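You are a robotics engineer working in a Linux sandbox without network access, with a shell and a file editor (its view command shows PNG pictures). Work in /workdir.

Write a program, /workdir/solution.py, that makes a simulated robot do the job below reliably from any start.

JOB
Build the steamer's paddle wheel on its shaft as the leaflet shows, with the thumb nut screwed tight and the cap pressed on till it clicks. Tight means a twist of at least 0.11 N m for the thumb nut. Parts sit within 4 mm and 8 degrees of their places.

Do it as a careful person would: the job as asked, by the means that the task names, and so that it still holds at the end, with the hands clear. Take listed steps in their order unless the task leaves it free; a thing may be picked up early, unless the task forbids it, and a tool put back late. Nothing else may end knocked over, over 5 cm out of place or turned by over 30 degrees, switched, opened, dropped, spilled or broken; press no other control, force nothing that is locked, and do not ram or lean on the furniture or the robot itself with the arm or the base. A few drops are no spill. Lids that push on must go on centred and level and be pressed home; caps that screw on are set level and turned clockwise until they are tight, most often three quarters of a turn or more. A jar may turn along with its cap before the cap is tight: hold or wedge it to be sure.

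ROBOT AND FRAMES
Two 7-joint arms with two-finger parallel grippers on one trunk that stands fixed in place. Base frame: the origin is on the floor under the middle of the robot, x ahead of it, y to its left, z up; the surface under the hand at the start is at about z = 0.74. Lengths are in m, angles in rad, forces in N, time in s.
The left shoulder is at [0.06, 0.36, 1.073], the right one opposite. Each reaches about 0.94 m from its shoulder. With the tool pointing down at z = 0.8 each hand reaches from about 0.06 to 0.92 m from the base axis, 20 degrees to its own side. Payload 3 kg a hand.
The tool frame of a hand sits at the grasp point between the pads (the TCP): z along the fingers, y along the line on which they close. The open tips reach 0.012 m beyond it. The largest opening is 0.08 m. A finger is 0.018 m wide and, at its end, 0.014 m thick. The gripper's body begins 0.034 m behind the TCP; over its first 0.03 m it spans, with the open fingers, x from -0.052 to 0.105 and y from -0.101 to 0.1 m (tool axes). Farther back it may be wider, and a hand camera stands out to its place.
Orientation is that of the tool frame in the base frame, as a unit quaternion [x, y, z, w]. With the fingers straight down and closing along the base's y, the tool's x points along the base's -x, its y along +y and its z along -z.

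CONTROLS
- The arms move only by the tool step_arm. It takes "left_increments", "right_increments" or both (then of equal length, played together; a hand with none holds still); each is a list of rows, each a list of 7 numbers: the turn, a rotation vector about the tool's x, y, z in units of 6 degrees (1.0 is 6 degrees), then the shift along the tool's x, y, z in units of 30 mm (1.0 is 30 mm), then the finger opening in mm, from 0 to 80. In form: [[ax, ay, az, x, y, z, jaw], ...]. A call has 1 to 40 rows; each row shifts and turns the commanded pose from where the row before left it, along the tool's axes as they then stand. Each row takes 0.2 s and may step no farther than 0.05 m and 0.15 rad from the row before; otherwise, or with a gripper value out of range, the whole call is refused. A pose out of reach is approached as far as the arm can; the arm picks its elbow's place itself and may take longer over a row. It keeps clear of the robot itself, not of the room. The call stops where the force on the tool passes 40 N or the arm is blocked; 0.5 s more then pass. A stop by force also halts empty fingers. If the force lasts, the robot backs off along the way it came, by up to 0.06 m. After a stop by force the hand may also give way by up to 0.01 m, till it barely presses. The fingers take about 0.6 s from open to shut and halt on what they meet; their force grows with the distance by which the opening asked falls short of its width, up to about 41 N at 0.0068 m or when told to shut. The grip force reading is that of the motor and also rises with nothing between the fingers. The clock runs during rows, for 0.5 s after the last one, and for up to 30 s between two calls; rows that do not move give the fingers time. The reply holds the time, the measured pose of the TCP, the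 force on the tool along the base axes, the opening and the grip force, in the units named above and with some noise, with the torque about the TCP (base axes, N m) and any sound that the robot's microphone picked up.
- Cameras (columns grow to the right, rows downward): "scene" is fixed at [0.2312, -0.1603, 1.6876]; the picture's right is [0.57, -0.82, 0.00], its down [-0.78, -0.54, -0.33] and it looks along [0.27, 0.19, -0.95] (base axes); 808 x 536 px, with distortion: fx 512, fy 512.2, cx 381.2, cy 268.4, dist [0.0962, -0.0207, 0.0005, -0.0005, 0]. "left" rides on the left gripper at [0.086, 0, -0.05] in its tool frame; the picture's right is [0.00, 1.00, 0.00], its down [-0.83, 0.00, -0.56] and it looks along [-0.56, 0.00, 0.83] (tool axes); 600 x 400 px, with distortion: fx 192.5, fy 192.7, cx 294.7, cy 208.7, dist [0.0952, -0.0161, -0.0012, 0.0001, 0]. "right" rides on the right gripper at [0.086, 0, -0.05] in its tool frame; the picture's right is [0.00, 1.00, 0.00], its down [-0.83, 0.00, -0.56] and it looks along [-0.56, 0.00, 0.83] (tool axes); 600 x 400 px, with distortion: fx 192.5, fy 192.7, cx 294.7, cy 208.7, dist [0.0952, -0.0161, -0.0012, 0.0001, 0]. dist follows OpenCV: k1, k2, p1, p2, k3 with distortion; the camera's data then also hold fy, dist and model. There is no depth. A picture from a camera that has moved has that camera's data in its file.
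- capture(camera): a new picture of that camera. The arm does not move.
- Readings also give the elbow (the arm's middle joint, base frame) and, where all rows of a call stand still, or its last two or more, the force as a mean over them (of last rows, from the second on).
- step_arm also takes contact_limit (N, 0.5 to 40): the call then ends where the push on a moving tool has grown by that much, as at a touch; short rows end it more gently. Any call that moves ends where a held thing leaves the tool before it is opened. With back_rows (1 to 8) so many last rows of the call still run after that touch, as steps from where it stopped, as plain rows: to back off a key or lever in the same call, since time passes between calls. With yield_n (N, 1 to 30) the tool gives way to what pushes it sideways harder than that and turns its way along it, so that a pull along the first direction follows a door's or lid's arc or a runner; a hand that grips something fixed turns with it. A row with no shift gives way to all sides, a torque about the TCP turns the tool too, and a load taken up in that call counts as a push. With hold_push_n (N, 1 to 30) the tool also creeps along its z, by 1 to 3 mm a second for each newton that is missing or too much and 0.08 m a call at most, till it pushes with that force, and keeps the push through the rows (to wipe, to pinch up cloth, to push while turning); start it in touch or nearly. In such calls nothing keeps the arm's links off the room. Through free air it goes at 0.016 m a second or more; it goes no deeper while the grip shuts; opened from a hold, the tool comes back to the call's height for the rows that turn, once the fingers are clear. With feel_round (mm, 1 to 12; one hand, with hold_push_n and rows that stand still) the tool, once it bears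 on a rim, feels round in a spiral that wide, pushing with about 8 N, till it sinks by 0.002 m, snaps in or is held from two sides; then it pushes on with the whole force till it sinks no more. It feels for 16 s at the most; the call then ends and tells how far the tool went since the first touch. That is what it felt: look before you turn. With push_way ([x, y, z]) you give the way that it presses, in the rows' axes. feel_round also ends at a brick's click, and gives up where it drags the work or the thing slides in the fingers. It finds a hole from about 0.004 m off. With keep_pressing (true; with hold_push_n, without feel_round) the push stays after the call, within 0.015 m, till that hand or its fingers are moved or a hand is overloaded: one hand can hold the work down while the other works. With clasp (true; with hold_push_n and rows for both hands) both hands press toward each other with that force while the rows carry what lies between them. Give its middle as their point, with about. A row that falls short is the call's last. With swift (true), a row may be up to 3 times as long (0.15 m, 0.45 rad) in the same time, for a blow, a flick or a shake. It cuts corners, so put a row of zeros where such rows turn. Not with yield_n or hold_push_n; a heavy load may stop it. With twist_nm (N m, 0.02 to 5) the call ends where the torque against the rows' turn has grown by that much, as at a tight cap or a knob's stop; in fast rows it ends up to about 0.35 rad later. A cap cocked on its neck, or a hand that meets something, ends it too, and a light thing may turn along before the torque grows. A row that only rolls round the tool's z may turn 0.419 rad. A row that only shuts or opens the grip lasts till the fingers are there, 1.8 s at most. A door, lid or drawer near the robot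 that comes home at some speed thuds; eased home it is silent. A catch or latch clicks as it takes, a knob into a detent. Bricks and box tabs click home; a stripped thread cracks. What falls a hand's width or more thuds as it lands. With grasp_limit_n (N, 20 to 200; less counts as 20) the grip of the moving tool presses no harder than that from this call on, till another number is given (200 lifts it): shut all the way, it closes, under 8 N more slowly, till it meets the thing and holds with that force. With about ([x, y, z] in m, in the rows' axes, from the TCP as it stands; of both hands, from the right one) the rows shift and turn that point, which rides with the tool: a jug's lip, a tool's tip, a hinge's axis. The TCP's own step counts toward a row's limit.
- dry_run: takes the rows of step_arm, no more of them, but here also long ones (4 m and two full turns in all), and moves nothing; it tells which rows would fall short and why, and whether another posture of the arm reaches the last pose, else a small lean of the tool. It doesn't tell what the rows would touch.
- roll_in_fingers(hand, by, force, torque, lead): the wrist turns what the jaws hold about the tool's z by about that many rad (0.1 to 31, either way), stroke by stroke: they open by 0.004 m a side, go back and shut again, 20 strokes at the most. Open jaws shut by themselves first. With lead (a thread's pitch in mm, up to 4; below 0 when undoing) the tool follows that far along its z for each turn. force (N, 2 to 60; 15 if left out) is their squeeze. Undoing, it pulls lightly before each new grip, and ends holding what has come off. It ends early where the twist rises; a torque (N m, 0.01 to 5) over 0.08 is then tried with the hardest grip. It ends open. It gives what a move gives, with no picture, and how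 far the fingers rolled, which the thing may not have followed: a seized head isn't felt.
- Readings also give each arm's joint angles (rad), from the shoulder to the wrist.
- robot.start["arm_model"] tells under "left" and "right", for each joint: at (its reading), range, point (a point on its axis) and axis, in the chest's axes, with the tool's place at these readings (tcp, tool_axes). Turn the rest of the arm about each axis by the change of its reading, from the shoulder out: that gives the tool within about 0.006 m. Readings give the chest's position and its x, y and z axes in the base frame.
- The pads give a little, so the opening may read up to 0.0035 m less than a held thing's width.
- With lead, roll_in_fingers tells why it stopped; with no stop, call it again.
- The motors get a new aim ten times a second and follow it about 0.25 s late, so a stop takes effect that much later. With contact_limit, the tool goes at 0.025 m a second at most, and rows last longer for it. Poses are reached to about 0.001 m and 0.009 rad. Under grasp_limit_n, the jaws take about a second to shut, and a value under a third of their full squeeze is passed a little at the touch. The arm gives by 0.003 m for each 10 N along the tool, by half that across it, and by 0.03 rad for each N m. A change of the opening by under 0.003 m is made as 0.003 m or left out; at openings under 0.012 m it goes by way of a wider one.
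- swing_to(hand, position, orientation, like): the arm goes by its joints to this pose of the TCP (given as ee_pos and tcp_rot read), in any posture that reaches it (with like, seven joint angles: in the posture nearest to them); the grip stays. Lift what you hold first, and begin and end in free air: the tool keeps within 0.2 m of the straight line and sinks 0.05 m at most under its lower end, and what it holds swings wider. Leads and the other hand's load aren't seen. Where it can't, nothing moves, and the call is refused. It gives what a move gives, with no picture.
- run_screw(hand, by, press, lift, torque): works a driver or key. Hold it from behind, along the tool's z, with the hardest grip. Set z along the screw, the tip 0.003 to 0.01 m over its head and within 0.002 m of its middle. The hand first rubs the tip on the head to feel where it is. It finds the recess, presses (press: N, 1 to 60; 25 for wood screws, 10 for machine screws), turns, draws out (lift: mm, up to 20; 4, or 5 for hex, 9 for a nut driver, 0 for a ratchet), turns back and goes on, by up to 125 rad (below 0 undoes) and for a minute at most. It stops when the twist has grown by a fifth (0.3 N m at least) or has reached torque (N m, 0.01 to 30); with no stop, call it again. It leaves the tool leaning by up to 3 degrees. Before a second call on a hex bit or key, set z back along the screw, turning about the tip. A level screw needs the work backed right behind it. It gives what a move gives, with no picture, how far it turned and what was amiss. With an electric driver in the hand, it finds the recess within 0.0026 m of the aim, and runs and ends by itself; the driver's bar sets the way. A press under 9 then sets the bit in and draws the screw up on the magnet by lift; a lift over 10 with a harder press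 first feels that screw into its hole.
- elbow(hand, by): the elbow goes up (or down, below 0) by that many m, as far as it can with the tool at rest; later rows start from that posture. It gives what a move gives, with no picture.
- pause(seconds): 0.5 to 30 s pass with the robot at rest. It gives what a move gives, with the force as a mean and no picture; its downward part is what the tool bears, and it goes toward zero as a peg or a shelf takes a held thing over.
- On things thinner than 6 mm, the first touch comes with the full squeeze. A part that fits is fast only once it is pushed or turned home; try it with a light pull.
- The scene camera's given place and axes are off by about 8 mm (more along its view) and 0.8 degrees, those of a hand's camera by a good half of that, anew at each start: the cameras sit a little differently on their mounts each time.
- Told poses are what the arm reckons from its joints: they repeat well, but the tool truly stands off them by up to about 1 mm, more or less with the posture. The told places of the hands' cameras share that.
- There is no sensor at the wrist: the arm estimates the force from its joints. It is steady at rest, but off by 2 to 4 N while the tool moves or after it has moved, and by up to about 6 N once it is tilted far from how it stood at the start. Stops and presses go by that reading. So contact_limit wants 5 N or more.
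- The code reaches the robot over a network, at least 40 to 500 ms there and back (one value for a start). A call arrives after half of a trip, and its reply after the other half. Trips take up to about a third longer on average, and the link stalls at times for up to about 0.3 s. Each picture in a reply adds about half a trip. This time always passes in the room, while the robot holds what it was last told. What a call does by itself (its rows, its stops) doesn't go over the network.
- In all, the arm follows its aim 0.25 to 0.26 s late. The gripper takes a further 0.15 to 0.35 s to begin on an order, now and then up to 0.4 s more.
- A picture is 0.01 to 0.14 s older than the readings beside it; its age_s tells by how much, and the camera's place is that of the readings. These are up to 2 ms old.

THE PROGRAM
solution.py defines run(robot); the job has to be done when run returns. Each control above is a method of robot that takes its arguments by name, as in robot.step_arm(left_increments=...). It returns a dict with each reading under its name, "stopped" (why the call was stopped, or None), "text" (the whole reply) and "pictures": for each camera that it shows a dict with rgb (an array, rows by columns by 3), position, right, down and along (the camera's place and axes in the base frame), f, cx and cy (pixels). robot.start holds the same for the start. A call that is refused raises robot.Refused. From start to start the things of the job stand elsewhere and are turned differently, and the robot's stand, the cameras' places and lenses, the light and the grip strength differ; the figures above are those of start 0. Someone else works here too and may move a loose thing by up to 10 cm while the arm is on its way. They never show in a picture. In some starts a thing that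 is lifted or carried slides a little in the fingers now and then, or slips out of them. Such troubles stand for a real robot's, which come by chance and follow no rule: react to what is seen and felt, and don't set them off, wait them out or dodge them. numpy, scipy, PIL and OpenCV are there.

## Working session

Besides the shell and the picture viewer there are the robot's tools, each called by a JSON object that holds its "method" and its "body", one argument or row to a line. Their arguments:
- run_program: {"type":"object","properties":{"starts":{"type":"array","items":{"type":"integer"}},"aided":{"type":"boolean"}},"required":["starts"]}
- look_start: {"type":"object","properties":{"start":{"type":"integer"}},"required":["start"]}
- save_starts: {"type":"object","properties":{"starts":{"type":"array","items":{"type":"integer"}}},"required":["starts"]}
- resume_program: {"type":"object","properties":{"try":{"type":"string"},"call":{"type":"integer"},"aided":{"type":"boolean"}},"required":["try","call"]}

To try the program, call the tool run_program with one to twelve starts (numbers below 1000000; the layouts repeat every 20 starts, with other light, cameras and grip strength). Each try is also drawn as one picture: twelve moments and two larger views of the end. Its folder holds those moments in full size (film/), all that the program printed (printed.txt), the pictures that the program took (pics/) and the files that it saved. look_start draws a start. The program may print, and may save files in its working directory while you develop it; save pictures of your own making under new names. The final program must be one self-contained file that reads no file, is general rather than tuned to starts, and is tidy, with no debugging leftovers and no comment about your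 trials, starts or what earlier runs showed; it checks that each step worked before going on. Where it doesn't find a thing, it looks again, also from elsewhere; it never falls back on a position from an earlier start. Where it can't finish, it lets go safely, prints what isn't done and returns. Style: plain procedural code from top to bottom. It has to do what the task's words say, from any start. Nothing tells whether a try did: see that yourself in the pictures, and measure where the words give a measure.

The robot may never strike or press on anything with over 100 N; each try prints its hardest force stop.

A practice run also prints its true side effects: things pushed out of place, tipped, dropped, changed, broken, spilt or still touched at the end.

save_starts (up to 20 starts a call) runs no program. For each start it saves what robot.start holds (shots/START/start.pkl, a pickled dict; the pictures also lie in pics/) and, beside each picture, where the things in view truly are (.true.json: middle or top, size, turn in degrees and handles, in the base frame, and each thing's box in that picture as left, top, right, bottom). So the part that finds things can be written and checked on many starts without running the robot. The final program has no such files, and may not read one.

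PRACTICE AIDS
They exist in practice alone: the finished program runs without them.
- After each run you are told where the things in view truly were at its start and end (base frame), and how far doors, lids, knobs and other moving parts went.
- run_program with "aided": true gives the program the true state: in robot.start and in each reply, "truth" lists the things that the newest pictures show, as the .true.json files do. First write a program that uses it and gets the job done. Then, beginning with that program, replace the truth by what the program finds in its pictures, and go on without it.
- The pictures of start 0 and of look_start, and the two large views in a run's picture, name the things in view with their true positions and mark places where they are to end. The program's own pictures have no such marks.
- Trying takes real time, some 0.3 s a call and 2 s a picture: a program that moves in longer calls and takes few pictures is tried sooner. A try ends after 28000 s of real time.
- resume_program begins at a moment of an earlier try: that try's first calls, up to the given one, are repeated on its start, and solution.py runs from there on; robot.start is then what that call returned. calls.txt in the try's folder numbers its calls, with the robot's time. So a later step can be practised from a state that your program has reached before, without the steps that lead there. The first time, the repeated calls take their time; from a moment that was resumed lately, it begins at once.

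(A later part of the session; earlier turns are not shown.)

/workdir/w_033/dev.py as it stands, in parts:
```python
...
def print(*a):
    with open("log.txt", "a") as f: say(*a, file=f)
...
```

```bash
cd /workdir/w; sleep 200; cat > cmp.py <<'E'
import sys
A={l.split()[0]:l.split() for l in open(sys.argv[1])}; B={l.split()[0]:l.split() for l in open(sys.argv[2])}
for k,b in B.items():
    a=A.get(k,['']*12)
    if b[2]=='IN' or int(b[3][1:])>30: print(k,*b[1:3],'|',*a[3:5],a[7],a[9],'|',*b[3:6],b[7],b[9])
E
python3 cmp.py h_old.txt h_new.txt; wc -l h_new.txt; pgrep -f t80.py
```

```text
025/312#0 cap IN | s125 m100 1/0 1.4 | s126 m100 n215 1/0 1.4
025/312#1 nut IN | s61 m76 88/90 2.6 | s60 m76 n311 88/90 2.5
025/312#2 nut IN | s62 m83 89/90 2.2 | s60 m84 n296 89/90 2.2
025/312#3 nut IN | s62 m85 89/90 2.5 | s62 m86 n292 89/90 2.4
025/312#4 nut IN | s63 m84 89/90 2.3 | s63 m83 n291 88/90 2.4
025/312#5 nut IN | s63 m81 89/90 2.7 | s62 m83 n294 89/90 2.7
025/312#6 nut IN | s61 m83 88/90 2.2 | s61 m83 n293 88/90 2.2
025/312#7 nut IN | s59 m85 88/90 2.7 | s59 m84 n290 88/90 2.6
025/312#8 sleeve IN | s126 m100 90/90 1.5 | s126 m100 n492 91/90 1.6
025/312#9 cap IN | s113 m96 0/0 1.3 | s112 m96 n214 0/0 1.3
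025/312#10 sleeve IN | s108 m94 0/0 1.7 | s108 m94 n473 0/0 1.5
025/312#11 cap IN | s112 m97 1/0 1.2 | s114 m97 n214 1/0 1.2
025/312#13 paddle IN | s53 m79 90/90 2.7 | s53 m79 n597 90/90 2.6
025/312#14 paddle IN | s52 m79 90/90 2.6 | s53 m79 n598 90/90 2.6
025/312#15 paddle IN | s54 m78 90/90 2.7 | s54 m78 n597 90/90 2.7
025/312#16 paddle IN | s53 m79 90/90 2.1 | s54 m77 n595 90/90 2.4
025/312#17 paddle IN | s54 m78 89/90 2.5 | s54 m79 n596 89/90 2.5
025/312#18 paddle IN | s51 m78 90/90 2.5 | s52 m78 n594 90/90 2.5
025/313#0 cap IN | s103 m100 87/90 2.6 | s104 m99 n232 90/90 3.0
025/313#1 cap out | s32 m37 143/90 122.3 | s47 m100 n20 47/90 151.5
025/313#2 cap out | s26 m80 61/90 75.1 | s42 m76 n36 80/90 75.6
025/313#3 cap IN | s103 m97 89/90 2.1 | s103 m97 n234 89/90 2.3
025/313#4 cap IN | s99 m99 90/90 3.2 | s100 m99 n236 89/90 3.1
025/313#5 cap IN | s106 m97 89/90 2.8 | s107 m94 n235 89/90 2.8
025/313#6 cap IN | s102 m96 89/90 2.5 | s101 m96 n235 89/90 2.7
025/313#7 paddle out | s68 m59 90/90 13.0 | s68 m59 n672 90/90 13.1
025/313#8 paddle IN | s122 m97 90/90 0.8 | s122 m97 n579 90/90 0.8
025/313#9 paddle IN | s131 m96 90/90 1.0 | s131 m96 n640 90/90 1.0
025/313#10 paddle IN | s133 m97 90/90 0.5 | s134 m97 n619 90/90 0.5
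025/314#0 paddle IN | s92 m84 90/90 0.3 | s94 m84 n508 90/90 0.3
025/315#0 nut IN | s61 m87 88/90 2.1 | s62 m86 n311 88/90 2.1
025/315#2 nut IN | s57 m90 89/90 2.1 | s57 m90 n301 89/90 2.2
025/315#4 nut IN | s60 m90 89/90 2.0 | s61 m89 n298 89/90 2.0
025/315#5 nut IN | s61 m89 89/90 2.1 | s61 m87 n294 89/90 2.1
025/315#6 nut IN | s60 m87 89/90 2.0 | s60 m86 n302 89/90 2.0
025/315#7 sleeve IN | s115 m91 92/90 2.5 | s116 m90 n487 91/90 2.6
025/315#10 sleeve IN | s120 m88 91/90 2.7 | s124 m87 n461 92/90 2.3
025/315#11 sleeve IN | s85 m93 0/0 1.6 | s85 m93 n467 0/0 1.7
025/315#12 paddle IN | s124 m87 90/90 1.1 | s124 m87 n512 90/90 1.0
025/315#13 sleeve IN | s83 m91 0/0 1.7 | s84 m91 n467 0/0 1.8
025/315#14 paddle IN | s117 m92 90/90 1.6 | s118 m92 n523 90/90 1.4
025/315#15 sleeve IN | s84 m93 0/0 1.5 | s83 m93 n467 0/0 1.6
025/315#16 paddle IN | s124 m95 90/90 1.2 | s125 m95 n509 90/90 1.2
025/315#17 sleeve IN | s85 m93 0/0 1.7 | s86 m93 n467 0/0 1.7
025/315#18 paddle IN | s124 m94 90/90 1.6 | s125 m93 n510 90/90 1.5
025/315#19 sleeve IN | s80 m93 0/0 2.0 | s80 m94 n469 0/0 2.4
025/316#0 nut IN | s70 m85 90/90 2.3 | s70 m85 n308 90/90 2.4
025/316#1 nut IN | s70 m81 90/90 2.2 | s70 m82 n299 90/90 2.3
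025/316#2 nut IN | s70 m82 90/90 2.4 | s70 m83 n307 90/90 2.4
025/316#3 nut IN | s66 m82 90/90 2.1 | s67 m80 n310 90/90 2.2
025/316#4 nut IN | s65 m81 90/90 2.4 | s66 m82 n301 90/90 2.5
025/316#5 nut IN | s70 m80 90/90 2.7 | s71 m79 n303 90/90 2.3
025/316#6 nut IN | s68 m82 90/90 1.9 | s69 m82 n303 90/90 1.7
025/316#7 sleeve IN | s81 m96 0/0 1.4 | s81 m96 n464 0/0 1.4
025/316#8 paddle out | s30 m54 73/90 282.7 | s33 m52 n584 127/90 288.4
025/316#9 paddle IN | s105 m92 90/90 1.5 | s106 m92 n634 90/90 1.5
025/316#10 sleeve IN | s78 m97 0/0 1.8 | s79 m96 n468 0/0 1.7
025/316#11 paddle IN | s110 m89 90/90 0.8 | s110 m88 n602 90/90 0.9
025/316#12 sleeve IN | s82 m97 0/0 1.3 | s82 m97 n470 0/0 1.6
025/317#0 cap IN | s119 m90 73/90 3.1 | s119 m91 n214 73/90 3.1
025/317#1 cap out | s29 m82 44/90 130.8 | s52 m85 n54 56/90 132.2
025/317#2 cap out | s47 m0 19/90 249.0 | s34 m47 n109 31/90 251.2
025/317#3 cap IN | s109 m92 74/90 2.5 | s111 m98 n217 87/90 2.0
025/317#4 cap IN | s118 m94 78/90 2.2 | s118 m93 n218 73/90 2.8
025/317#5 cap IN | s118 m91 72/90 2.6 | s118 m91 n217 73/90 2.6
025/317#6 cap IN | s121 m91 72/90 2.6 | s120 m92 n216 73/90 2.7
025/317#7 nut IN | s65 m89 91/90 2.3 | s65 m90 n310 91/90 2.3
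025/317#8 nut IN | s64 m88 90/90 2.9 | s65 m87 n291 90/90 2.8
025/317#9 nut IN | s64 m88 91/90 2.4 | s64 m89 n298 91/90 2.4
025/317#10 nut IN | s66 m87 91/90 2.4 | s65 m89 n297 91/90 2.3
025/317#11 nut IN | s60 m91 91/90 2.6 | s60 m91 n298 91/90 2.6
025/317#12 nut IN | s62 m94 91/90 2.7 | s62 m93 n295 91/90 2.7
025/317#13 nut IN | s63 m91 91/90 2.7 | s63 m92 n298 91/90 2.7
025/317#14 sleeve out | s37 m39 101/90 834.5 | s36 m41 n469 102/90 834.7
025/317#16 sleeve out | s36 m32 90/90 842.8 | s37 m30 n501 88/90 850.6
025/317#17 sleeve out | s34 m64 97/90 1022.0 | s33 m64 n437 93/90 1020.9
025/317#19 sleeve out | s32 m39 96/90 829.7 | s35 m28 n507 82/90 827.5
025/317#20 sleeve out | s37 m47 39/90 1026.7 | s37 m50 n479 39/90 1026.5
025/317#21 paddle IN | s89 m87 90/90 1.1 | s89 m87 n601 90/90 1.1
026/317#0 paddle IN | s97 m94 180/180 1.5 | s97 m94 n370 180/180 1.4
026/317#1 paddle out | s18 m53 92/180 344.2 | s32 m39 n447 108/180 368.5
026/317#2 paddle IN | s102 m92 180/180 1.4 | s103 m92 n371 180/180 1.4
026/317#3 paddle IN | s94 m96 2/178 1.4 | s95 m96 n366 178/178 1.4
027/400#0 rim IN | s72 m83 0/0 1.2 | s72 m83 n8056 0/0 1.2
028/401#0 rim IN | s57 m86 0/0 1.0 | s58 m86 n8442 0/0 1.0
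028/401#1 rim IN | s59 m85 0/0 0.8 | s59 m86 n8292 0/0 0.8
029/401#0 rim IN | s73 m84 0/0 1.0 | s73 m85 n8436 0/0 1.0
031/414#0 collar IN | s90 m89 88/90 3.0 | s91 m88 n224 88/90 3.0
031/414#1 cap IN | s117 m97 1/0 1.8 | s117 m97 n204 1/0 1.8
031/416#0 collar IN | s135 m87 1/0 2.7 | s136 m88 n338 1/0 2.8
031/422#0 paddle IN | s86 m87 179/0 1.3 | s87 m88 n311 1/0 1.3
031/422#1 pulley IN | s92 m99 1/0 0.5 | s93 m99 n553 1/0 0.5
033/522#0 paddle IN | s95 m90 102/79 1.7 | s96 m90 n540 78/79 1.7
033/522#1 rim IN | s60 m69 1/0 1.4 | s59 m73 n7452 0/0 1.2
033/522#2 nut IN | s43 m83 137/180 4.3 | s64 m85 n84 141/180 4.2
033/522#3 nut IN | s46 m84 75/180 5.0 | s67 m90 n75 137/180 5.3
033/522#4 nut IN | s50 m71 74/180 5.3 | s67 m89 n153 11/180 6.3
033/522#5 nut IN | s64 m66 19/180 1.2 | s61 m67 n382 11/180 1.3
033/522#6 nut IN | s71 m75 10/180 0.7 | s70 m76 n402 165/180 3.3
033/522#7 nut IN |     | s51 m92 n291 90/90 2.9
033/522#8 nut IN |     | s102 m94 n392 0/0 2.3
033/522#9 cap IN |     | s121 m100 n192 1/0 1.2
033/523#0 rim IN |     | s69 m86 n7562 0/0 1.6
033/523#1 paddle IN |     | s117 m92 n640 89/90 0.7
033/523#2 pulley IN |     | s102 m98 n550 1/0 1.4
033/523#3 pulley IN |     | s104 m98 n550 1/0 1.1
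033/524#0 pulley IN |     | s120 m99 n550 2/0 0.8
033/524#1 pulley IN |     | s94 m93 n686 0/0 1.1
033/524#5 collar out |     | s108 m69 n239 83/0 304.6
033/524#6 pulley IN |     | s110 m100 n529 1/0 1.3
033/524#7 collar IN |     | s153 m83 n319 2/0 1.6
033/524#8 collar IN |     | s45 m100 n19 26/0 2.9
033/524#10 collar out |     | s42 m80 n35 113/0 141.9
033/524#11 collar out |     | s42 m100 n32 99/0 138.3
033/524#13 collar out |     | s58 m97 n43 102/0 141.6
033/524#14 collar out |     | s40 m100 n37 99/0 138.0
033/524#15 collar IN |     | s69 m100 n46 21/0 2.3
033/524#16 collar IN |     | s148 m77 n319 3/0 2.1
033/524#17 nut IN |     | s86 m83 n418 1/0 1.6
033/526#0 rim IN |     | s72 m85 n7408 0/0 1.2
033/526#1 sleeve IN |     | s74 m97 n441 0/0 1.4
033/526#2 paddle IN |     | s118 m95 n498 90/90 1.1
033/526#3 rim IN |     | s70 m86 n7377 0/0 1.1
033/526#4 pulley IN |     | s123 m100 n545 0/0 0.8
033/526#5 nut IN |     | s72 m87 n159 1/0 1.5
033/526#6 nut IN |     | s81 m83 n257 9/0 2.1
033/526#7 cap IN |     | s103 m95 n195 1/0 1.5
033/527#0 paddle IN |     | s67 m87 n431 139/41 1.5
033/527#1 paddle IN |     | s74 m76 n374 89/90 9.8
033/527#2 paddle IN |     | s95 m91 n430 126/54 1.6
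033/527#3 rim IN |     | s65 m87 n7444 0/0 0.9
033/527#4 pulley IN |     | s92 m99 n491 1/0 0.9
033/527#5 collar IN |     | s9 m100 n9 21/0 2.3
033/527#14 collar out |     | s34 m100 n39 118/0 132.7
033/529#0 paddle IN |     | s119 m85 n597 89/90 0.7
033/529#1 cap IN |     | s94 m97 n118 4/0 0.7
033/529#2 paddle IN |     | s118 m85 n569 90/90 0.9
160 h_new.txt
10089
10091
10092
```

```bash
cd /workdir/w; ls -la *.py | head -80; ps aux | grep python | head; wc -l p*.py; tail -5 h_new.txt
```

```text
-rw-r--r-- 1 agent agent   265 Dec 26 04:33 cmp.py
-rw-r--r-- 1 agent agent  6152 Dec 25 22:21 dev.py
-rw-r--r-- 1 agent agent  1744 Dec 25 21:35 e1.py
-rw-r--r-- 1 agent agent  4883 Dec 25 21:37 e2.py
-rw-r--r-- 1 agent agent  1993 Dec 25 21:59 e3.py
-rw-r--r-- 1 agent agent  3580 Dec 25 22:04 e4.py
-rw-r--r-- 1 agent agent   478 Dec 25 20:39 ed.py
-rw-r--r-- 1 agent agent  5002 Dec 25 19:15 fnd.py
-rw-r--r-- 1 agent agent   830 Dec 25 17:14 grid.py
-rw-r--r-- 1 agent agent  6098 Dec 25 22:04 hunt.py
-rw-r--r-- 1 agent agent   736 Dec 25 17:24 io_.py
-rw-r--r-- 1 agent agent   613 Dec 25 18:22 m1.py
-rw-r--r-- 1 agent agent   368 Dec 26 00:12 m10.py
-rw-r--r-- 1 agent agent  1406 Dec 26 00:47 m11.py
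-rw-r--r-- 1 agent agent  2164 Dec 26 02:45 m12.py
-rw-r--r-- 1 agent agent    91 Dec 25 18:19 m2.py
-rw-r--r-- 1 agent agent  1059 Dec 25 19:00 m3.py
-rw-r--r-- 1 agent agent   461 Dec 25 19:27 m4.py
-rw-r--r-- 1 agent agent   477 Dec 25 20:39 m5.py
-rw-r--r-- 1 agent agent   382 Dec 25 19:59 m6.py
-rw-r--r-- 1 agent agent  1524 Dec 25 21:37 m7.py
-rw-r--r-- 1 agent agent  1880 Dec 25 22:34 m8.py
-rw-r--r-- 1 agent agent   541 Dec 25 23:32 m9.py
-rw-r--r-- 1 agent agent  1118 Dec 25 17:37 main_probe.py
-rw-r--r-- 1 agent agent   554 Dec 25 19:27 mk.py
-rw-r--r-- 1 agent agent   292 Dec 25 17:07 mont.py
-rw-r--r-- 1 agent agent   947 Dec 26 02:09 names.py
-rw-r--r-- 1 agent agent  2360 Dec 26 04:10 off.py
-rw-r--r-- 1 agent agent  8192 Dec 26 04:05 p1_geom.py
-rw-r--r-- 1 agent agent 14182 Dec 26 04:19 p2_fit.py
-rw-r--r-- 1 agent agent  6633 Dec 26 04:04 p3_move.py
-rw-r--r-- 1 agent agent  5166 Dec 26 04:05 p4_plan.py
-rw-r--r-- 1 agent agent 12493 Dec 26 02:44 p5_find.py
-rw-r--r-- 1 agent agent 10418 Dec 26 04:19 p6_lost.py
-rw-r--r-- 1 agent agent 30670 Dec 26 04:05 p7_job.py
-rw-r--r-- 1 agent agent   495 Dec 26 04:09 pics.py
-rw-r--r-- 1 agent agent  1259 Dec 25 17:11 probe_lib.py
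-rw-r--r-- 1 agent agent  1302 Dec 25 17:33 t1.py
-rw-r--r-- 1 agent agent   803 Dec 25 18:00 t10.py
-rw-r--r-- 1 agent agent  1163 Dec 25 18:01 t11.py
-rw-r--r-- 1 agent agent   930 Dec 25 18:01 t12.py
-rw-r--r-- 1 agent agent  2297 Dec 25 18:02 t13.py
-rw-r--r-- 1 agent agent   961 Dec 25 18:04 t14.py
-rw-r--r-- 1 agent agent  1367 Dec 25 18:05 t15.py
-rw-r--r-- 1 agent agent  1253 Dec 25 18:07 t16.py
-rw-r--r-- 1 agent agent  2236 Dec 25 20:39 t17.py
-rw-r--r-- 1 agent agent   384 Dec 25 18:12 t18.py
-rw-r--r-- 1 agent agent  1523 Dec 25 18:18 t19.py
-rw-r--r-- 1 agent agent   627 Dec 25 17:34 t2.py
-rw-r--r-- 1 agent agent   449 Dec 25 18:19 t20.py
-rw-r--r-- 1 agent agent   798 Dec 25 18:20 t21.py
-rw-r--r-- 1 agent agent   385 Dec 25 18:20 t22.py
-rw-r--r-- 1 agent agent   635 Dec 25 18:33 t23.py
-rw-r--r-- 1 agent agent   863 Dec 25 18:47 t24.py
-rw-r--r-- 1 agent agent   555 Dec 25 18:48 t25.py
-rw-r--r-- 1 agent agent   384 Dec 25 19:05 t26.py
-rw-r--r-- 1 agent agent  1478 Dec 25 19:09 t27.py
-rw-r--r-- 1 agent agent  1142 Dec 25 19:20 t28.py
-rw-r--r-- 1 agent agent  1133 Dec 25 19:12 t29.py
-rw-r--r-- 1 agent agent  1268 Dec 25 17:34 t3.py
-rw-r--r-- 1 agent agent   691 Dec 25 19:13 t30.py
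-rw-r--r-- 1 agent agent   803 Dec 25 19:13 t31.py
-rw-r--r-- 1 agent agent  1238 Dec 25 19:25 t32.py
-rw-r--r-- 1 agent agent   591 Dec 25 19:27 t33.py
-rw-r--r-- 1 agent agent   453 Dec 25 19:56 t34.py
-rw-r--r-- 1 agent agent   934 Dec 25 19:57 t35.py
-rw-r--r-- 1 agent agent   785 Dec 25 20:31 t36.py
-rw-r--r-- 1 agent agent   227 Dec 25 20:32 t37.py
-rw-r--r-- 1 agent agent  1769 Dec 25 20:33 t38.py
-rw-r--r-- 1 agent agent  1798 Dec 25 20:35 t39.py
-rw-r--r-- 1 agent agent   623 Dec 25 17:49 t4.py
-rw-r--r-- 1 agent agent  1047 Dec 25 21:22 t40.py
-rw-r--r-- 1 agent agent  1042 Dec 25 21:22 t41.py
-rw-r--r-- 1 agent agent   639 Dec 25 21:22 t42.py
-rw-r--r-- 1 agent agent   629 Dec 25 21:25 t43.py
-rw-r--r-- 1 agent agent   838 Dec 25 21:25 t44.py
-rw-r--r-- 1 agent agent   808 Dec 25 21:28 t45.py
-rw-r--r-- 1 agent agent  2073 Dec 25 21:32 t46.py
-rw-r--r-- 1 agent agent  1393 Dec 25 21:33 t47.py
-rw-r--r-- 1 agent agent   862 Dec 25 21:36 t48.py
agent    10245  0.0  0.0   4320  2688 ?        S    04:33   0:00 grep python
  192 p1_geom.py
  265 p2_fit.py
  153 p3_move.py
  116 p4_plan.py
  251 p5_find.py
  177 p6_lost.py
  648 p7_job.py
    8 pics.py
   26 probe_lib.py
 1836 total
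033/529#5 paddle IN  s117 m87 n567 tilt 89/90 err 0.8 9s
033/529#6 paddle IN  s119 m86 n568 tilt 90/90 err 0.5 9s
033/529#7 paddle IN  s95 m91 n565 tilt 91/90 err 0.7 8s
033/530#0 paddle IN  s91 m94 n520 tilt 90/90 err 1.6 9s
033/530#1 pulley IN  s130 m100 n537 tilt 0/0 err 0.6 11s
```

```bash
cd /workdir/w; cat p1_geom.py p2_fit.py
```

```text
from itertools import product

import cv2
import numpy as np
from scipy.spatial import cKDTree
from scipy.spatial.distance import cdist
from scipy.spatial.transform import Rotation

MM = 0.001
DEG = np.pi / 180


# ---------------------------------------------------------------- poses

def frame(p=(0, 0, 0), yaw=0.0):
    """An upright pose as a 4 x 4 matrix."""
    pose = np.eye(4)
    pose[:2, :2] = [[np.cos(yaw), -np.sin(yaw)], [np.sin(yaw), np.cos(yaw)]]
    pose[:3, 3] = p
    return pose


def twist(v):
    """The pose that shifts by v[:3] and turns by the rotation vector v[3:]."""
    pose = frame(v[:3])
    pose[:3, :3] = Rotation.from_rotvec(v[3:]).as_matrix()
    return pose


def untwist(pose):
    return np.r_[pose[:3, 3], Rotation.from_matrix(pose[:3, :3]).as_rotvec()]


def inv(pose):
    return np.linalg.inv(pose)


def apply(pose, points):
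    return np.asarray(points) @ pose[:3, :3].T + pose[:3, 3]


def raised(pose, height):
    return frame((0, 0, height)) @ pose


def yaw_of(pose):
    return np.arctan2(pose[1, 0], pose[0, 0])


def tilt_of(pose):
    return np.arccos(np.clip(pose[2, 2], -1, 1))


def wrap(angle, period=2 * np.pi):
    return (angle + period / 2) % period - period / 2


def unit(v):
    return v / np.maximum(np.linalg.norm(v, axis=-1, keepdims=True), 1e-12)


# ---------------------------------------------------------------- shapes of the parts (mm)

def loft(*levels, smooth=False):
    """A convex solid through counter-clockwise outlines, each at its height: its face planes and its edges."""
    rings = [np.c_[outline, np.full(len(outline), z)] * MM for outline, z in levels]
    sides = [unit(np.cross(np.roll(a, -1, 0) - a, b - a)) for a, b in zip(rings, rings[1:])]
    up = np.tile([0, 0, 1.0], (len(rings[0]), 1))
    faces = [-up] + sides + [up]
    planes = [np.c_[side, -(side * ring).sum(1)] for side, ring in zip(sides, rings)]
    edges = []
    for ring, below, above in zip(rings, faces, faces[1:]):
        edges += [(*edge, False) for edge in zip(ring, np.roll(ring, -1, 0), above, below)]
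    for a, b, side in zip(rings, rings[1:], sides):
        edges += [(*edge, smooth) for edge in zip(a, b, np.roll(side, 1, 0), side)]
    return {"planes": np.vstack(planes + [[0, 0, 1, -rings[-1][0, 2]], [0, 0, -1, rings[0][0, 2]]]), "edges": edges}


def oblong(x0, x1, y0, y1, yaw=0.0):
    return np.array([[x0, y0], [x1, y0], [x1, y1], [x0, y1]]) @ frame(yaw=yaw)[:2, :2].T


def circle(radius, count=32):
    angles = np.arange(count) * 2 * np.pi / count
    return radius * (1 + 3.3 / count ** 2) * np.c_[np.cos(angles), np.sin(angles)]


def box(x0, x1, y0, y1, z0, z1, yaw=0.0):
    return loft((oblong(x0, x1, y0, y1, yaw), z0), (oblong(x0, x1, y0, y1, yaw), z1))


def drum(radius, z0, z1, bevel=None):
    """A round solid; bevel gives the radius and height at which a chamfer on top of it ends."""
    levels = [(radius, z0), (radius, z1)] + [bevel] * bool(bevel)
    return loft(*[(circle(r), z) for r, z in levels], smooth=True)


def dome(*levels):
    """A round solid whose outline runs smoothly through these radii and heights, from a sharp foot."""
    solid = loft(*[(circle(r), z) for r, z in levels], smooth=True)
    return dict(solid, edges=[(p, q, n1, n2, q[2] > 0) for p, q, n1, n2, _ in solid["edges"]])


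def mouth(outline, z):
    """The edges of a hole in a top face."""
    a = np.c_[outline, np.full(len(outline), z)] * MM
    up = np.array([0, 0, 1.0])
    return [(p, q, up, unit(np.cross(up, q - p)), False) for p, q in zip(a, np.roll(a, -1, 0))]


def shape(solids, holes=(), step=1.0):
    """A union of convex solids, with points strung along the edges that are not buried in it."""
    rows = []
    for p, q, n1, n2, smooth in [e for s in solids for e in s["edges"]] + list(holes):
        count = max(1, round(np.linalg.norm(q - p) / (step * MM)))
        for t in (np.arange(count) + 0.5) / count:
            rows.append(np.r_[p + t * (q - p), unit(q - p), n1, n2, smooth, np.linalg.norm(q - p) / count])
    rows = np.array(rows)
    model = {"planes": np.vstack([s["planes"] for s in solids]),
             "first": np.cumsum([0] + [len(s["planes"]) for s in solids[:-1]])}
    keep = np.ones(len(rows), bool)
    if len(solids) > 1:
        p, n1, n2 = rows[:, :3], rows[:, 6:9], rows[:, 9:12]
        own = np.arange(len(rows)) < len(rows) - sum(
            max(1, round(np.linalg.norm(e[1] - e[0]) / (step * MM))) for e in holes)
        cos = (n1 * n2).sum(1, keepdims=True)
        for way in (unit(n1 + n2), unit(n1 - cos * n2) - 0.3 * n2, unit(n2 - cos * n1) - 0.3 * n1):
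            depth = (p + 5e-5 * way) @ model["planes"][:, :3].T + model["planes"][:, 3]
            buried = (np.maximum.reduceat(depth, model["first"], 1) < 0).any(1)
            keep &= ~(buried & own & (rows[:, 12] == 0))
    rows = rows[keep]
    model.update(point=rows[:, :3], along=rows[:, 3:6], n1=rows[:, 6:9], n2=rows[:, 9:12],
                 smooth=rows[:, 12] > 0, span=rows[:, 13], hole=np.zeros(len(rows), bool))
    if len(solids) > 1:
        model["hole"] = ~own[keep]
    return model


def joined(pieces):
    """One shape out of several, each at its pose."""
    models = []
    for kind, pose in pieces:
        model = dict(SHAPES[kind], point=apply(pose, SHAPES[kind]["point"]), planes=SHAPES[kind]["planes"] @ inv(pose))
        model.update({key: model[key] @ pose[:3, :3].T for key in ("along", "n1", "n2")})
        model["first"] = model["first"] + sum(len(m["planes"]) for m in models)
        models.append(model)
    return {key: np.concatenate([m[key] for m in models]) for key in models[0]}


def rim_shape():
    solids = [drum(12.5, 0, 18)]
    for yaw in np.arange(8) * np.pi / 4:
        solids += [box(30, 39.8, -6.4, 6.4, 0, 6, yaw), box(56.2, 67, -6.4, 6.4, 0, 6, yaw),
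                   box(30, 67, 2.7, 6.4, 0, 6, yaw), box(30, 67, -6.4, -2.7, 0, 6, yaw),
                   box(11, 31, -2.95, 2.95, 0.6, 5.4, yaw),
                   box(57.15, 61.15, -22.5, 22.5, 0.6, 5.4, yaw + np.pi / 8),
                   box(29.45, 33.35, -9, 9, 0.6, 5.4, yaw + np.pi / 8)]
    return shape(solids, mouth(SQUARE_HOLE, 18), 1.5)


def pad_shape():
    """A fingertip's black pad, without the edges that its rubber bumps and the finger break."""
    pad = box(-8.65, 8.65, 0, 9.35, -6.9, 8.4)
    pad["edges"] = [e for e in pad["edges"] if e[0][1] != e[1][1] or (e[0][1] > 0 and e[0][2] != e[1][2])]
    return shape([pad], step=0.5)


SQUARE, SQUARE_HOLE = oblong(-4.85, 4.85, -4.85, 4.85), oblong(-5.1, 5.1, -5.1, 5.1)
TAB, TAB_END = oblong(-8, 8, -2.5, 2.5), oblong(-6.75, 6.75, -1.25, 1.25)
SHAPES = {
    "stand": shape([drum(45, 0, 12.3, (43.3, 14)), drum(12, 14, 26), drum(3.75, 122, 156.2, (3, 157)),
                    loft((SQUARE, 26), (SQUARE, 119.7), (0.78 * SQUARE, 122))]),
    "rim": rim_shape(),
    "paddle": shape([box(-17, 17, -2.5, 2.5, 6, 66), loft((TAB_END, 0), (TAB, 2), (TAB, 70), (TAB_END, 72))]),
    "sleeve": shape([drum(11, 0, 48)], mouth(circle(7.35), 48)),
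    "pulley": shape([drum(22.1, 1.8, 2), drum(17, 2, 11), drum(22.1, 11, 11.2, (18, 12))], mouth(SQUARE_HOLE, 12)),
    "collar": shape([drum(11, 0, 10)], mouth(circle(4.15), 10)),
    "nut": shape([drum(7, 0, 4.5), drum(13, 4.5, 13.2, (12.2, 14))], mouth(circle(4.15), 14)),
    "cap": shape([dome((8, 0), (8, 12), (6.4, 14.5), (3.2, 16))]),
    "board": shape([box(-150, 150, -310, 310, -6, 0)], step=4),
    "peg": shape([drum(6, 0, 20)]),
    "rack": shape([box(-108, 108, -20, 20, 0, 8)], step=3),
    "pad": pad_shape(),
    "finger": shape([box(-9, 9, 0, 14, -8, 9), loft((oblong(-11, 11, 0, 27), -36), (oblong(-9, 9, 0, 16), 0))],
                    step=3),
    "palm": shape([box(-32, 32, -102, 102, -110, -34)], step=20),
}
RACK_PLACES = [frame((x, y, 2 * MM), np.pi / 2) for y in (-0.262, -0.19) for x in (-0.08, -0.02, 0.04, 0.1)]
FITTINGS = [("peg", frame((0.1, 0.11, 0))), ("rack", frame((0.01, -0.19, 0))), ("rack", frame((0.01, -0.262, 0)))]
FITTINGS += [("paddle", place) for place in RACK_PLACES]
SHAPES["pads"] = joined([("pad", frame(yaw=turn) @ frame((0, 0.04, 0))) for turn in (0, np.pi)])
SHAPES["kit"] = joined([("board", frame())] + FITTINGS)


# ---------------------------------------------------------------- cameras and the fitting of shapes

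EYE = twist([0.086, 0, -0.05, 0, -0.5968, 0]) @ frame(yaw=np.pi / 2)
MOUNT = {}


def make_view(hand, picture, tool=None, gap=0.08):
    """A picture with its camera's told pose, its lens, and the pose of the tool that carries it."""
    told = frame(picture["position"])
    axes = np.array([picture["right"], picture["down"], picture["along"]], float).T
    told[:3, :3] = Rotation.from_matrix(axes).as_matrix()
    rgb = np.asarray(picture["rgb"])
    lens = np.array([[picture["f"], 0, picture["cx"]], [0, picture["fy"], picture["cy"]], [0, 0, 1.0]])
    return {"hand": hand, "told": told, "lens": lens, "dist": np.array(picture["dist"], float), "rgb": rgb,
            "smooth": cv2.GaussianBlur(rgb.astype(np.float32), (0, 0), 0.5), "tool": tool, "gap": gap,
            "slack": np.eye(4), "bias": np.zeros(2)}


def camera_of(view):
    return view["told"] @ MOUNT.get(view["hand"], np.eye(4)) @ view["slack"]


def project(view, points):
    """Pixels of points that are given in the camera's frame."""
    k1, k2, p1, p2 = view["dist"][:4]
    depth = np.maximum(points[..., 2], 1e-4)
    x, y = points[..., 0] / depth, points[..., 1] / depth
    rr = x * x + y * y
    near = np.minimum(rr, 3.5)
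    gain = 1 + k1 * near + k2 * near * near
    u = x * gain + 2 * p1 * x * y + p2 * (near + 2 * x * x)
    v = y * gain + 2 * p2 * x * y + p1 * (near + 2 * y * y)
    lens = view["lens"]
    return np.stack([lens[0, 0] * u + lens[0, 2], lens[1, 1] * v + lens[1, 2]], -1)


def pixels(view, points):
    return project(view, apply(inv(camera_of(view)), points))


def sample(image, uv):
    flat = uv.reshape(-1, 2).astype(np.float32)
    count = len(flat)
    flat = np.vstack([flat, np.zeros((-count % 1024, 2), np.float32)]).reshape(-1, 1024, 2)
    values = cv2.remap(image, flat, None, cv2.INTER_CUBIC, borderMode=cv2.BORDER_REPLICATE)
    return values.reshape(flat.shape[0] * 1024, -1)[:count].reshape(uv.shape[:-1] + (-1,))


def cover(model, pose, eye, points, margin=-1e-4):
    """For each point, up to what share of its way to the eye the shape, grown by the margin, hides it; else 0."""
    eye, points = apply(inv(pose), eye), apply(inv(pose), points)
    low, high = model["point"].min(0), model["point"].max(0)
    aside = np.linalg.norm(np.cross(unit(points - eye), (low + high) / 2 - eye), axis=1)
    near = aside < np.linalg.norm(high - low) / 2 + 2 * max(margin, 0)
    normals, offsets = model["planes"][:, :3], model["planes"][:, 3] - margin
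    at_point = (points[near] @ normals.T + offsets).astype(np.float32)
    at_eye = (normals @ eye + offsets).astype(np.float32)
    with np.errstate(divide="ignore", invalid="ignore"):
        cut = at_point / (at_point - at_eye)
    enter = np.maximum.reduceat(np.where(at_point > 0, np.where(at_eye > 0, 2, cut), 0), model["first"], 1)
    leave = np.minimum.reduceat(np.where((at_eye > 0) & (at_point <= 0), cut, 1), model["first"], 1)
    shares = np.zeros(len(points))
    shares[near] = np.where(enter < leave, leave, 0).max(1)
    return shares


def hand_blocks(view):
    """The fingers and the body of the camera's own hand, as things that hide others."""
    if view["tool"] is None:
        return []
    half = view["gap"] / 2
    return [(SHAPES["finger"], view["tool"] @ frame(yaw=turn) @ frame((0, half, 0))) for turn in (0, np.pi)] + [
        (SHAPES["palm"], view["tool"])]


def item(kind, pose, free=(5, 5, 0, 0, 0, 0), hand=None):
    """A part at a pose, in the base frame or in a hand's; free tells how well that is known (mm and degrees)."""
    return loosen({"kind": kind, "pose": pose.copy(), "hand": hand, "fallen": False}, *free)


def loosen(thing, *free):
    thing["free"] = np.maximum(np.array(free, float), 1e-4) * np.repeat([MM, DEG], 3)
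    return thing


def placed(thing, view):
    if not thing["hand"]:
        return thing["pose"]
    return camera_of(view) @ inv(EYE @ MOUNT.get(view["hand"], np.eye(4))) @ thing["pose"]


def visible_edges(view, things, blocks=(), margin=1.5 * MM, apart=2.0):
    """The edge points of the things that the view shows clear of other edges."""
    camera = camera_of(view)
    eye, back = camera[:3, 3], inv(camera)
    height, width = view["rgb"].shape[:2]
    poses = [placed(t, view) for t in things]
    found = []
    for number, (thing, pose) in enumerate(zip(things, poses)):
        model = SHAPES[thing["kind"]]
        sight = unit(apply(inv(pose), eye) - model["point"])
        face1, face2 = (model["n1"] * sight).sum(1), (model["n2"] * sight).sum(1)
        outline = (face1 > 0) != (face2 > 0)
        shown = np.where(model["smooth"], outline, (face1 > 0) | (face2 > 0))
        index = np.flatnonzero(np.where(model["hole"], face1 > 0.15, shown))
        local = apply(back @ pose, model["point"][index])
        uv = project(view, local)
        inside = (local[:, 2] > 0.02) & (uv > 8).all(1) & (uv < [width - 9, height - 9]).all(1)
        index = index[inside]
        for other, other_pose in zip(things, poses):
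            if len(index):
                index = index[cover(SHAPES[other["kind"]], other_pose, eye, apply(pose, model["point"][index])) == 0]
        for block, block_pose in list(blocks) + hand_blocks(view) * (thing["kind"] != "pads"):
            if len(index):
                index = index[cover(block, block_pose, eye, apply(pose, model["point"][index]), margin) == 0]
        point = model["point"][index]
        uv = project(view, apply(back @ pose, point))
        run = project(view, apply(back @ pose, point + model["along"][index] * model["span"][index, None])) - uv
        found.append((np.full(len(index), number), point, uv, unit(run) @ [[0, 1], [-1, 0]],
                      np.linalg.norm(run, axis=1), (outline | model["hole"])[index], model["along"][index]))
    owner, point, uv, normal, length, outline, along = (np.concatenate(c) for c in zip(*found))
    keep = np.ones(len(uv), bool)
    if apart and len(uv):
        run = normal @ [[0, -1], [1, 0]] * length[:, None]
        for these, rivals in ((outline, outline), (~outline, slice(None))):
            tree = cKDTree(np.vstack([(uv + share * run)[rivals] for share in (-1 / 3, 0, 1 / 3)]))
            for offset in np.r_[np.arange(1.0, apart + 0.01, 0.5), -np.arange(1.0, apart + 0.01, 0.5)]:
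                keep[these] &= tree.query((uv + offset * normal)[these])[0] > 0.5
    return {"owner": owner[keep], "point": point[keep], "uv": uv[keep], "normal": normal[keep],
            "length": np.minimum(length[keep], 2.5), "outline": outline[keep], "along": along[keep]}


def find_edges(view, edges, reach):
    """For each edge point the picture's edge nearby: its pixel, its contrast and its side of brightness."""
    steps = np.arange(-reach - 1, reach + 1.01, 0.5)
    normal = edges["normal"]
    line = edges["uv"][:, None] + steps[:, None] * normal[:, None]
    along = normal @ [[0, -1], [1, 0]]
    colour = sum(sample(view["smooth"], line + s * along[:, None]) for s in (-0.8, 0, 0.8)) / 3
    change = colour[:, 2:] - colour[:, :-2]
    slope = np.linalg.norm(change, axis=2)
    peak = (slope[:, 1:-1] >= slope[:, :-2]) & (slope[:, 1:-1] > slope[:, 2:])
    liking = peak * slope[:, 1:-1] * np.exp(-(steps[2:-2] / reach) ** 2)
    rows, best = np.arange(len(slope)), liking.argmax(1) + 1
    before, top, after = slope[rows, best - 1], slope[rows, best], slope[rows, best + 1]
    offset = steps[best + 1] + 0.25 * np.clip((after - before) / np.maximum(2 * top - before - after, 1e-6), -1, 1)
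    contrast = top * (liking.max(1) > 0)
    return edges["uv"] + offset[:, None] * normal, contrast, np.sign(change[rows, best].sum(1))


def fit(views, things, blocks=(), reaches=(4, 2.5, 1.5, 1.5), mount=None, slack=(0.1, 0.02)):
    """Moves the things till their edges lie on those in the pictures, by robust least squares.

    With mount (mm, degrees) the cameras' seats are adjusted too; slack is each view's own error.
    Blur shifts edges toward their dark or bright side: each view has a bias for standing things and one for held ones.
    Each thing gets a "match", the share of its visible outline that the pictures bear out.
    """
    hands = sorted({v["hand"] for v in views})
    held = np.array([[bool(t["hand"])] for t in things])
    at_mount = 6 * len(things)
    at_view = at_mount + 6 * len(hands)
    scale = np.repeat([MM, DEG], 3)
    spread = np.concatenate(
        [t["free"] for t in things] + [np.repeat(mount or (1e-4, 1e-4), 3) * scale] * len(hands)
        + [np.r_[np.repeat(slack if len(views) > 1 else (1e-4, 1e-4), 3) * scale, 0.3, 0.5]] * len(views))
    moved = np.concatenate([np.zeros(at_view)] + [np.r_[untwist(v["slack"]), v["bias"]] for v in views])
    for reach in reaches:
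        seen = [visible_edges(v, things, blocks, margin=(mount or (1.5,))[0] * MM) for v in views]
        pairs = [(n, v, e, *find_edges(v, e, reach)) for n, (v, e) in enumerate(zip(views, seen)) if len(e["uv"])]
        for _ in range(4):
            system, pull = np.diag(spread ** -2), -moved / spread ** 2
            good, total = np.zeros(len(things)), np.zeros(len(things))
            for number, view, edges, target, contrast, side in pairs:
                back = inv(camera_of(view))
                to_camera = np.array([back @ placed(t, view) for t in things])[edges["owner"]]
                local = np.einsum("nij,nj->ni", to_camera[:, :3, :3], edges["point"]) + to_camera[:, :3, 3]
                uv, normal = project(view, local), edges["normal"]
                rate = np.stack([((project(view, local + d) - uv) * normal).sum(1) for d in np.eye(3) * 1e-6], 1) / 1e-6
                in_hand = held[edges["owner"]]
                sides = side[:, None] * np.c_[~in_hand, in_hand]
                miss = ((target - uv) * normal).sum(1) - sides @ view["bias"]
                weight = edges["length"] * np.clip((contrast - 2) / 8, 0, 1) / (1 + (miss / (0.25 * reach)) ** 2)
                slopes = np.zeros((len(uv), len(spread)))
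                own = np.einsum("nij,ni->nj", to_camera[:, :3, :3], rate)
                columns = 6 * edges["owner"][:, None] + np.arange(6)
                slopes[np.arange(len(uv))[:, None], columns] = np.c_[own, np.cross(edges["point"], own)]
                by_camera = -np.c_[rate, np.cross(local, rate)]
                first = at_mount + 6 * hands.index(view["hand"])
                slopes[:, first:first + 6] = by_camera
                slopes[:, at_view + 8 * number:at_view + 8 * number + 8] = np.c_[by_camera * ~in_hand, sides]
                system += slopes.T @ (slopes * weight[:, None])
                pull += slopes.T @ (weight * miss)
                outline = edges["length"] * edges["outline"]
                np.add.at(total, edges["owner"], outline)
                np.add.at(good, edges["owner"], outline * np.clip((contrast - 2) / 6, 0, 1) * (np.abs(miss) < 0.7))
            change = spread * np.linalg.solve(system * np.outer(spread, spread), pull * spread)
            moved += change
            for n, thing in enumerate(things):
                thing["pose"] = thing["pose"] @ twist(change[6 * n:6 * n + 6])
            for n, hand in enumerate(hands):
                MOUNT[hand] = MOUNT.get(hand, np.eye(4)) @ twist(change[at_mount + 6 * n:at_mount + 6 * n + 6])
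            for n, view in enumerate(views):
                own = change[at_view + 8 * n:at_view + 8 * n + 8]
                view.update(slack=view["slack"] @ twist(own[:6]), bias=view["bias"] + own[6:])
    for n, thing in enumerate(things):
        thing.update(match=good[n] / max(total[n], 1), seen=total[n])


def slopes(image):
    return [cv2.Sobel(image, -1, *way, scale=0.125) for way in ((1, 0), (0, 1))]


def slope_products(view):
    gx, gy = slopes(view["smooth"])
    return np.dstack([(gx * gx).sum(2), (gx * gy).sum(2), (gy * gy).sum(2)])


def edge_score(xx, xy, yy, nx, ny):
    """From -1 to 1, how well these products of slopes fit an edge with this normal."""
    across = np.sqrt(np.maximum(xx * nx * nx + 2 * xy * nx * ny + yy * ny * ny, 0))
    along = np.sqrt(np.maximum(xx + yy - across ** 2, 0))
    return (across - along) / (across + along + 8)


def lattice(x, y, z):
    return np.stack(np.meshgrid(x, y, z), -1).reshape(-1, 3)


def span(half, step):
    count = int(half / step + 0.5)
    return np.arange(-count, count + 1) * step


def batches(count, size):
    return np.array_split(np.arange(count), count // size + 1)


def search(views, thing, x=(0,), y=(0,), z=(0,), yaw=(0,), blocks=(), within=np.inf, level=False):
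    """Tries a grid of shifts (mm) and turns (degrees) and leaves the thing where the pictures' edges agree most.

    Only the edges within so many mm of the thing's axis count, and with level only those that run across it.
    Returns the agreement at each turn and shift.
    """
    shifts = lattice(x, y, z) * MM
    scores = np.zeros((len(yaw), len(shifts)))
    for view in views:
        products = cv2.GaussianBlur(slope_products(view), (0, 0), 0.8)
        for row, turn in enumerate(yaw):
            turned = dict(thing, pose=thing["pose"] @ frame(yaw=turn * DEG))
            edges = visible_edges(view, [turned], blocks, apart=0)
            pick = np.flatnonzero((np.linalg.norm(edges["point"][:, :2], axis=1) < within * MM)
                                  & (np.abs(edges["along"][:, 2]) < (0.5 if level else 2)))
            if len(pick) < 10:
                continue
            pick = pick[np.unique(np.linspace(0, len(pick) - 1, 350).astype(int))]
            for some in batches(len(shifts), 200):
                points = apply(frame(yaw=turn * DEG), edges["point"][pick]) + shifts[some, None]
                uv = project(view, apply(inv(camera_of(view)) @ placed(thing, view), points))
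                each = edge_score(*np.moveaxis(sample(products, uv), -1, 0), *edges["normal"][pick].T)
                scores[row, some] += np.average(each, 1, edges["length"][pick])
    row, column = np.unravel_index(scores.argmax(), scores.shape)
    thing["pose"] = thing["pose"] @ frame(shifts[column], yaw[row] * DEG)
    return scores / len(views)
```

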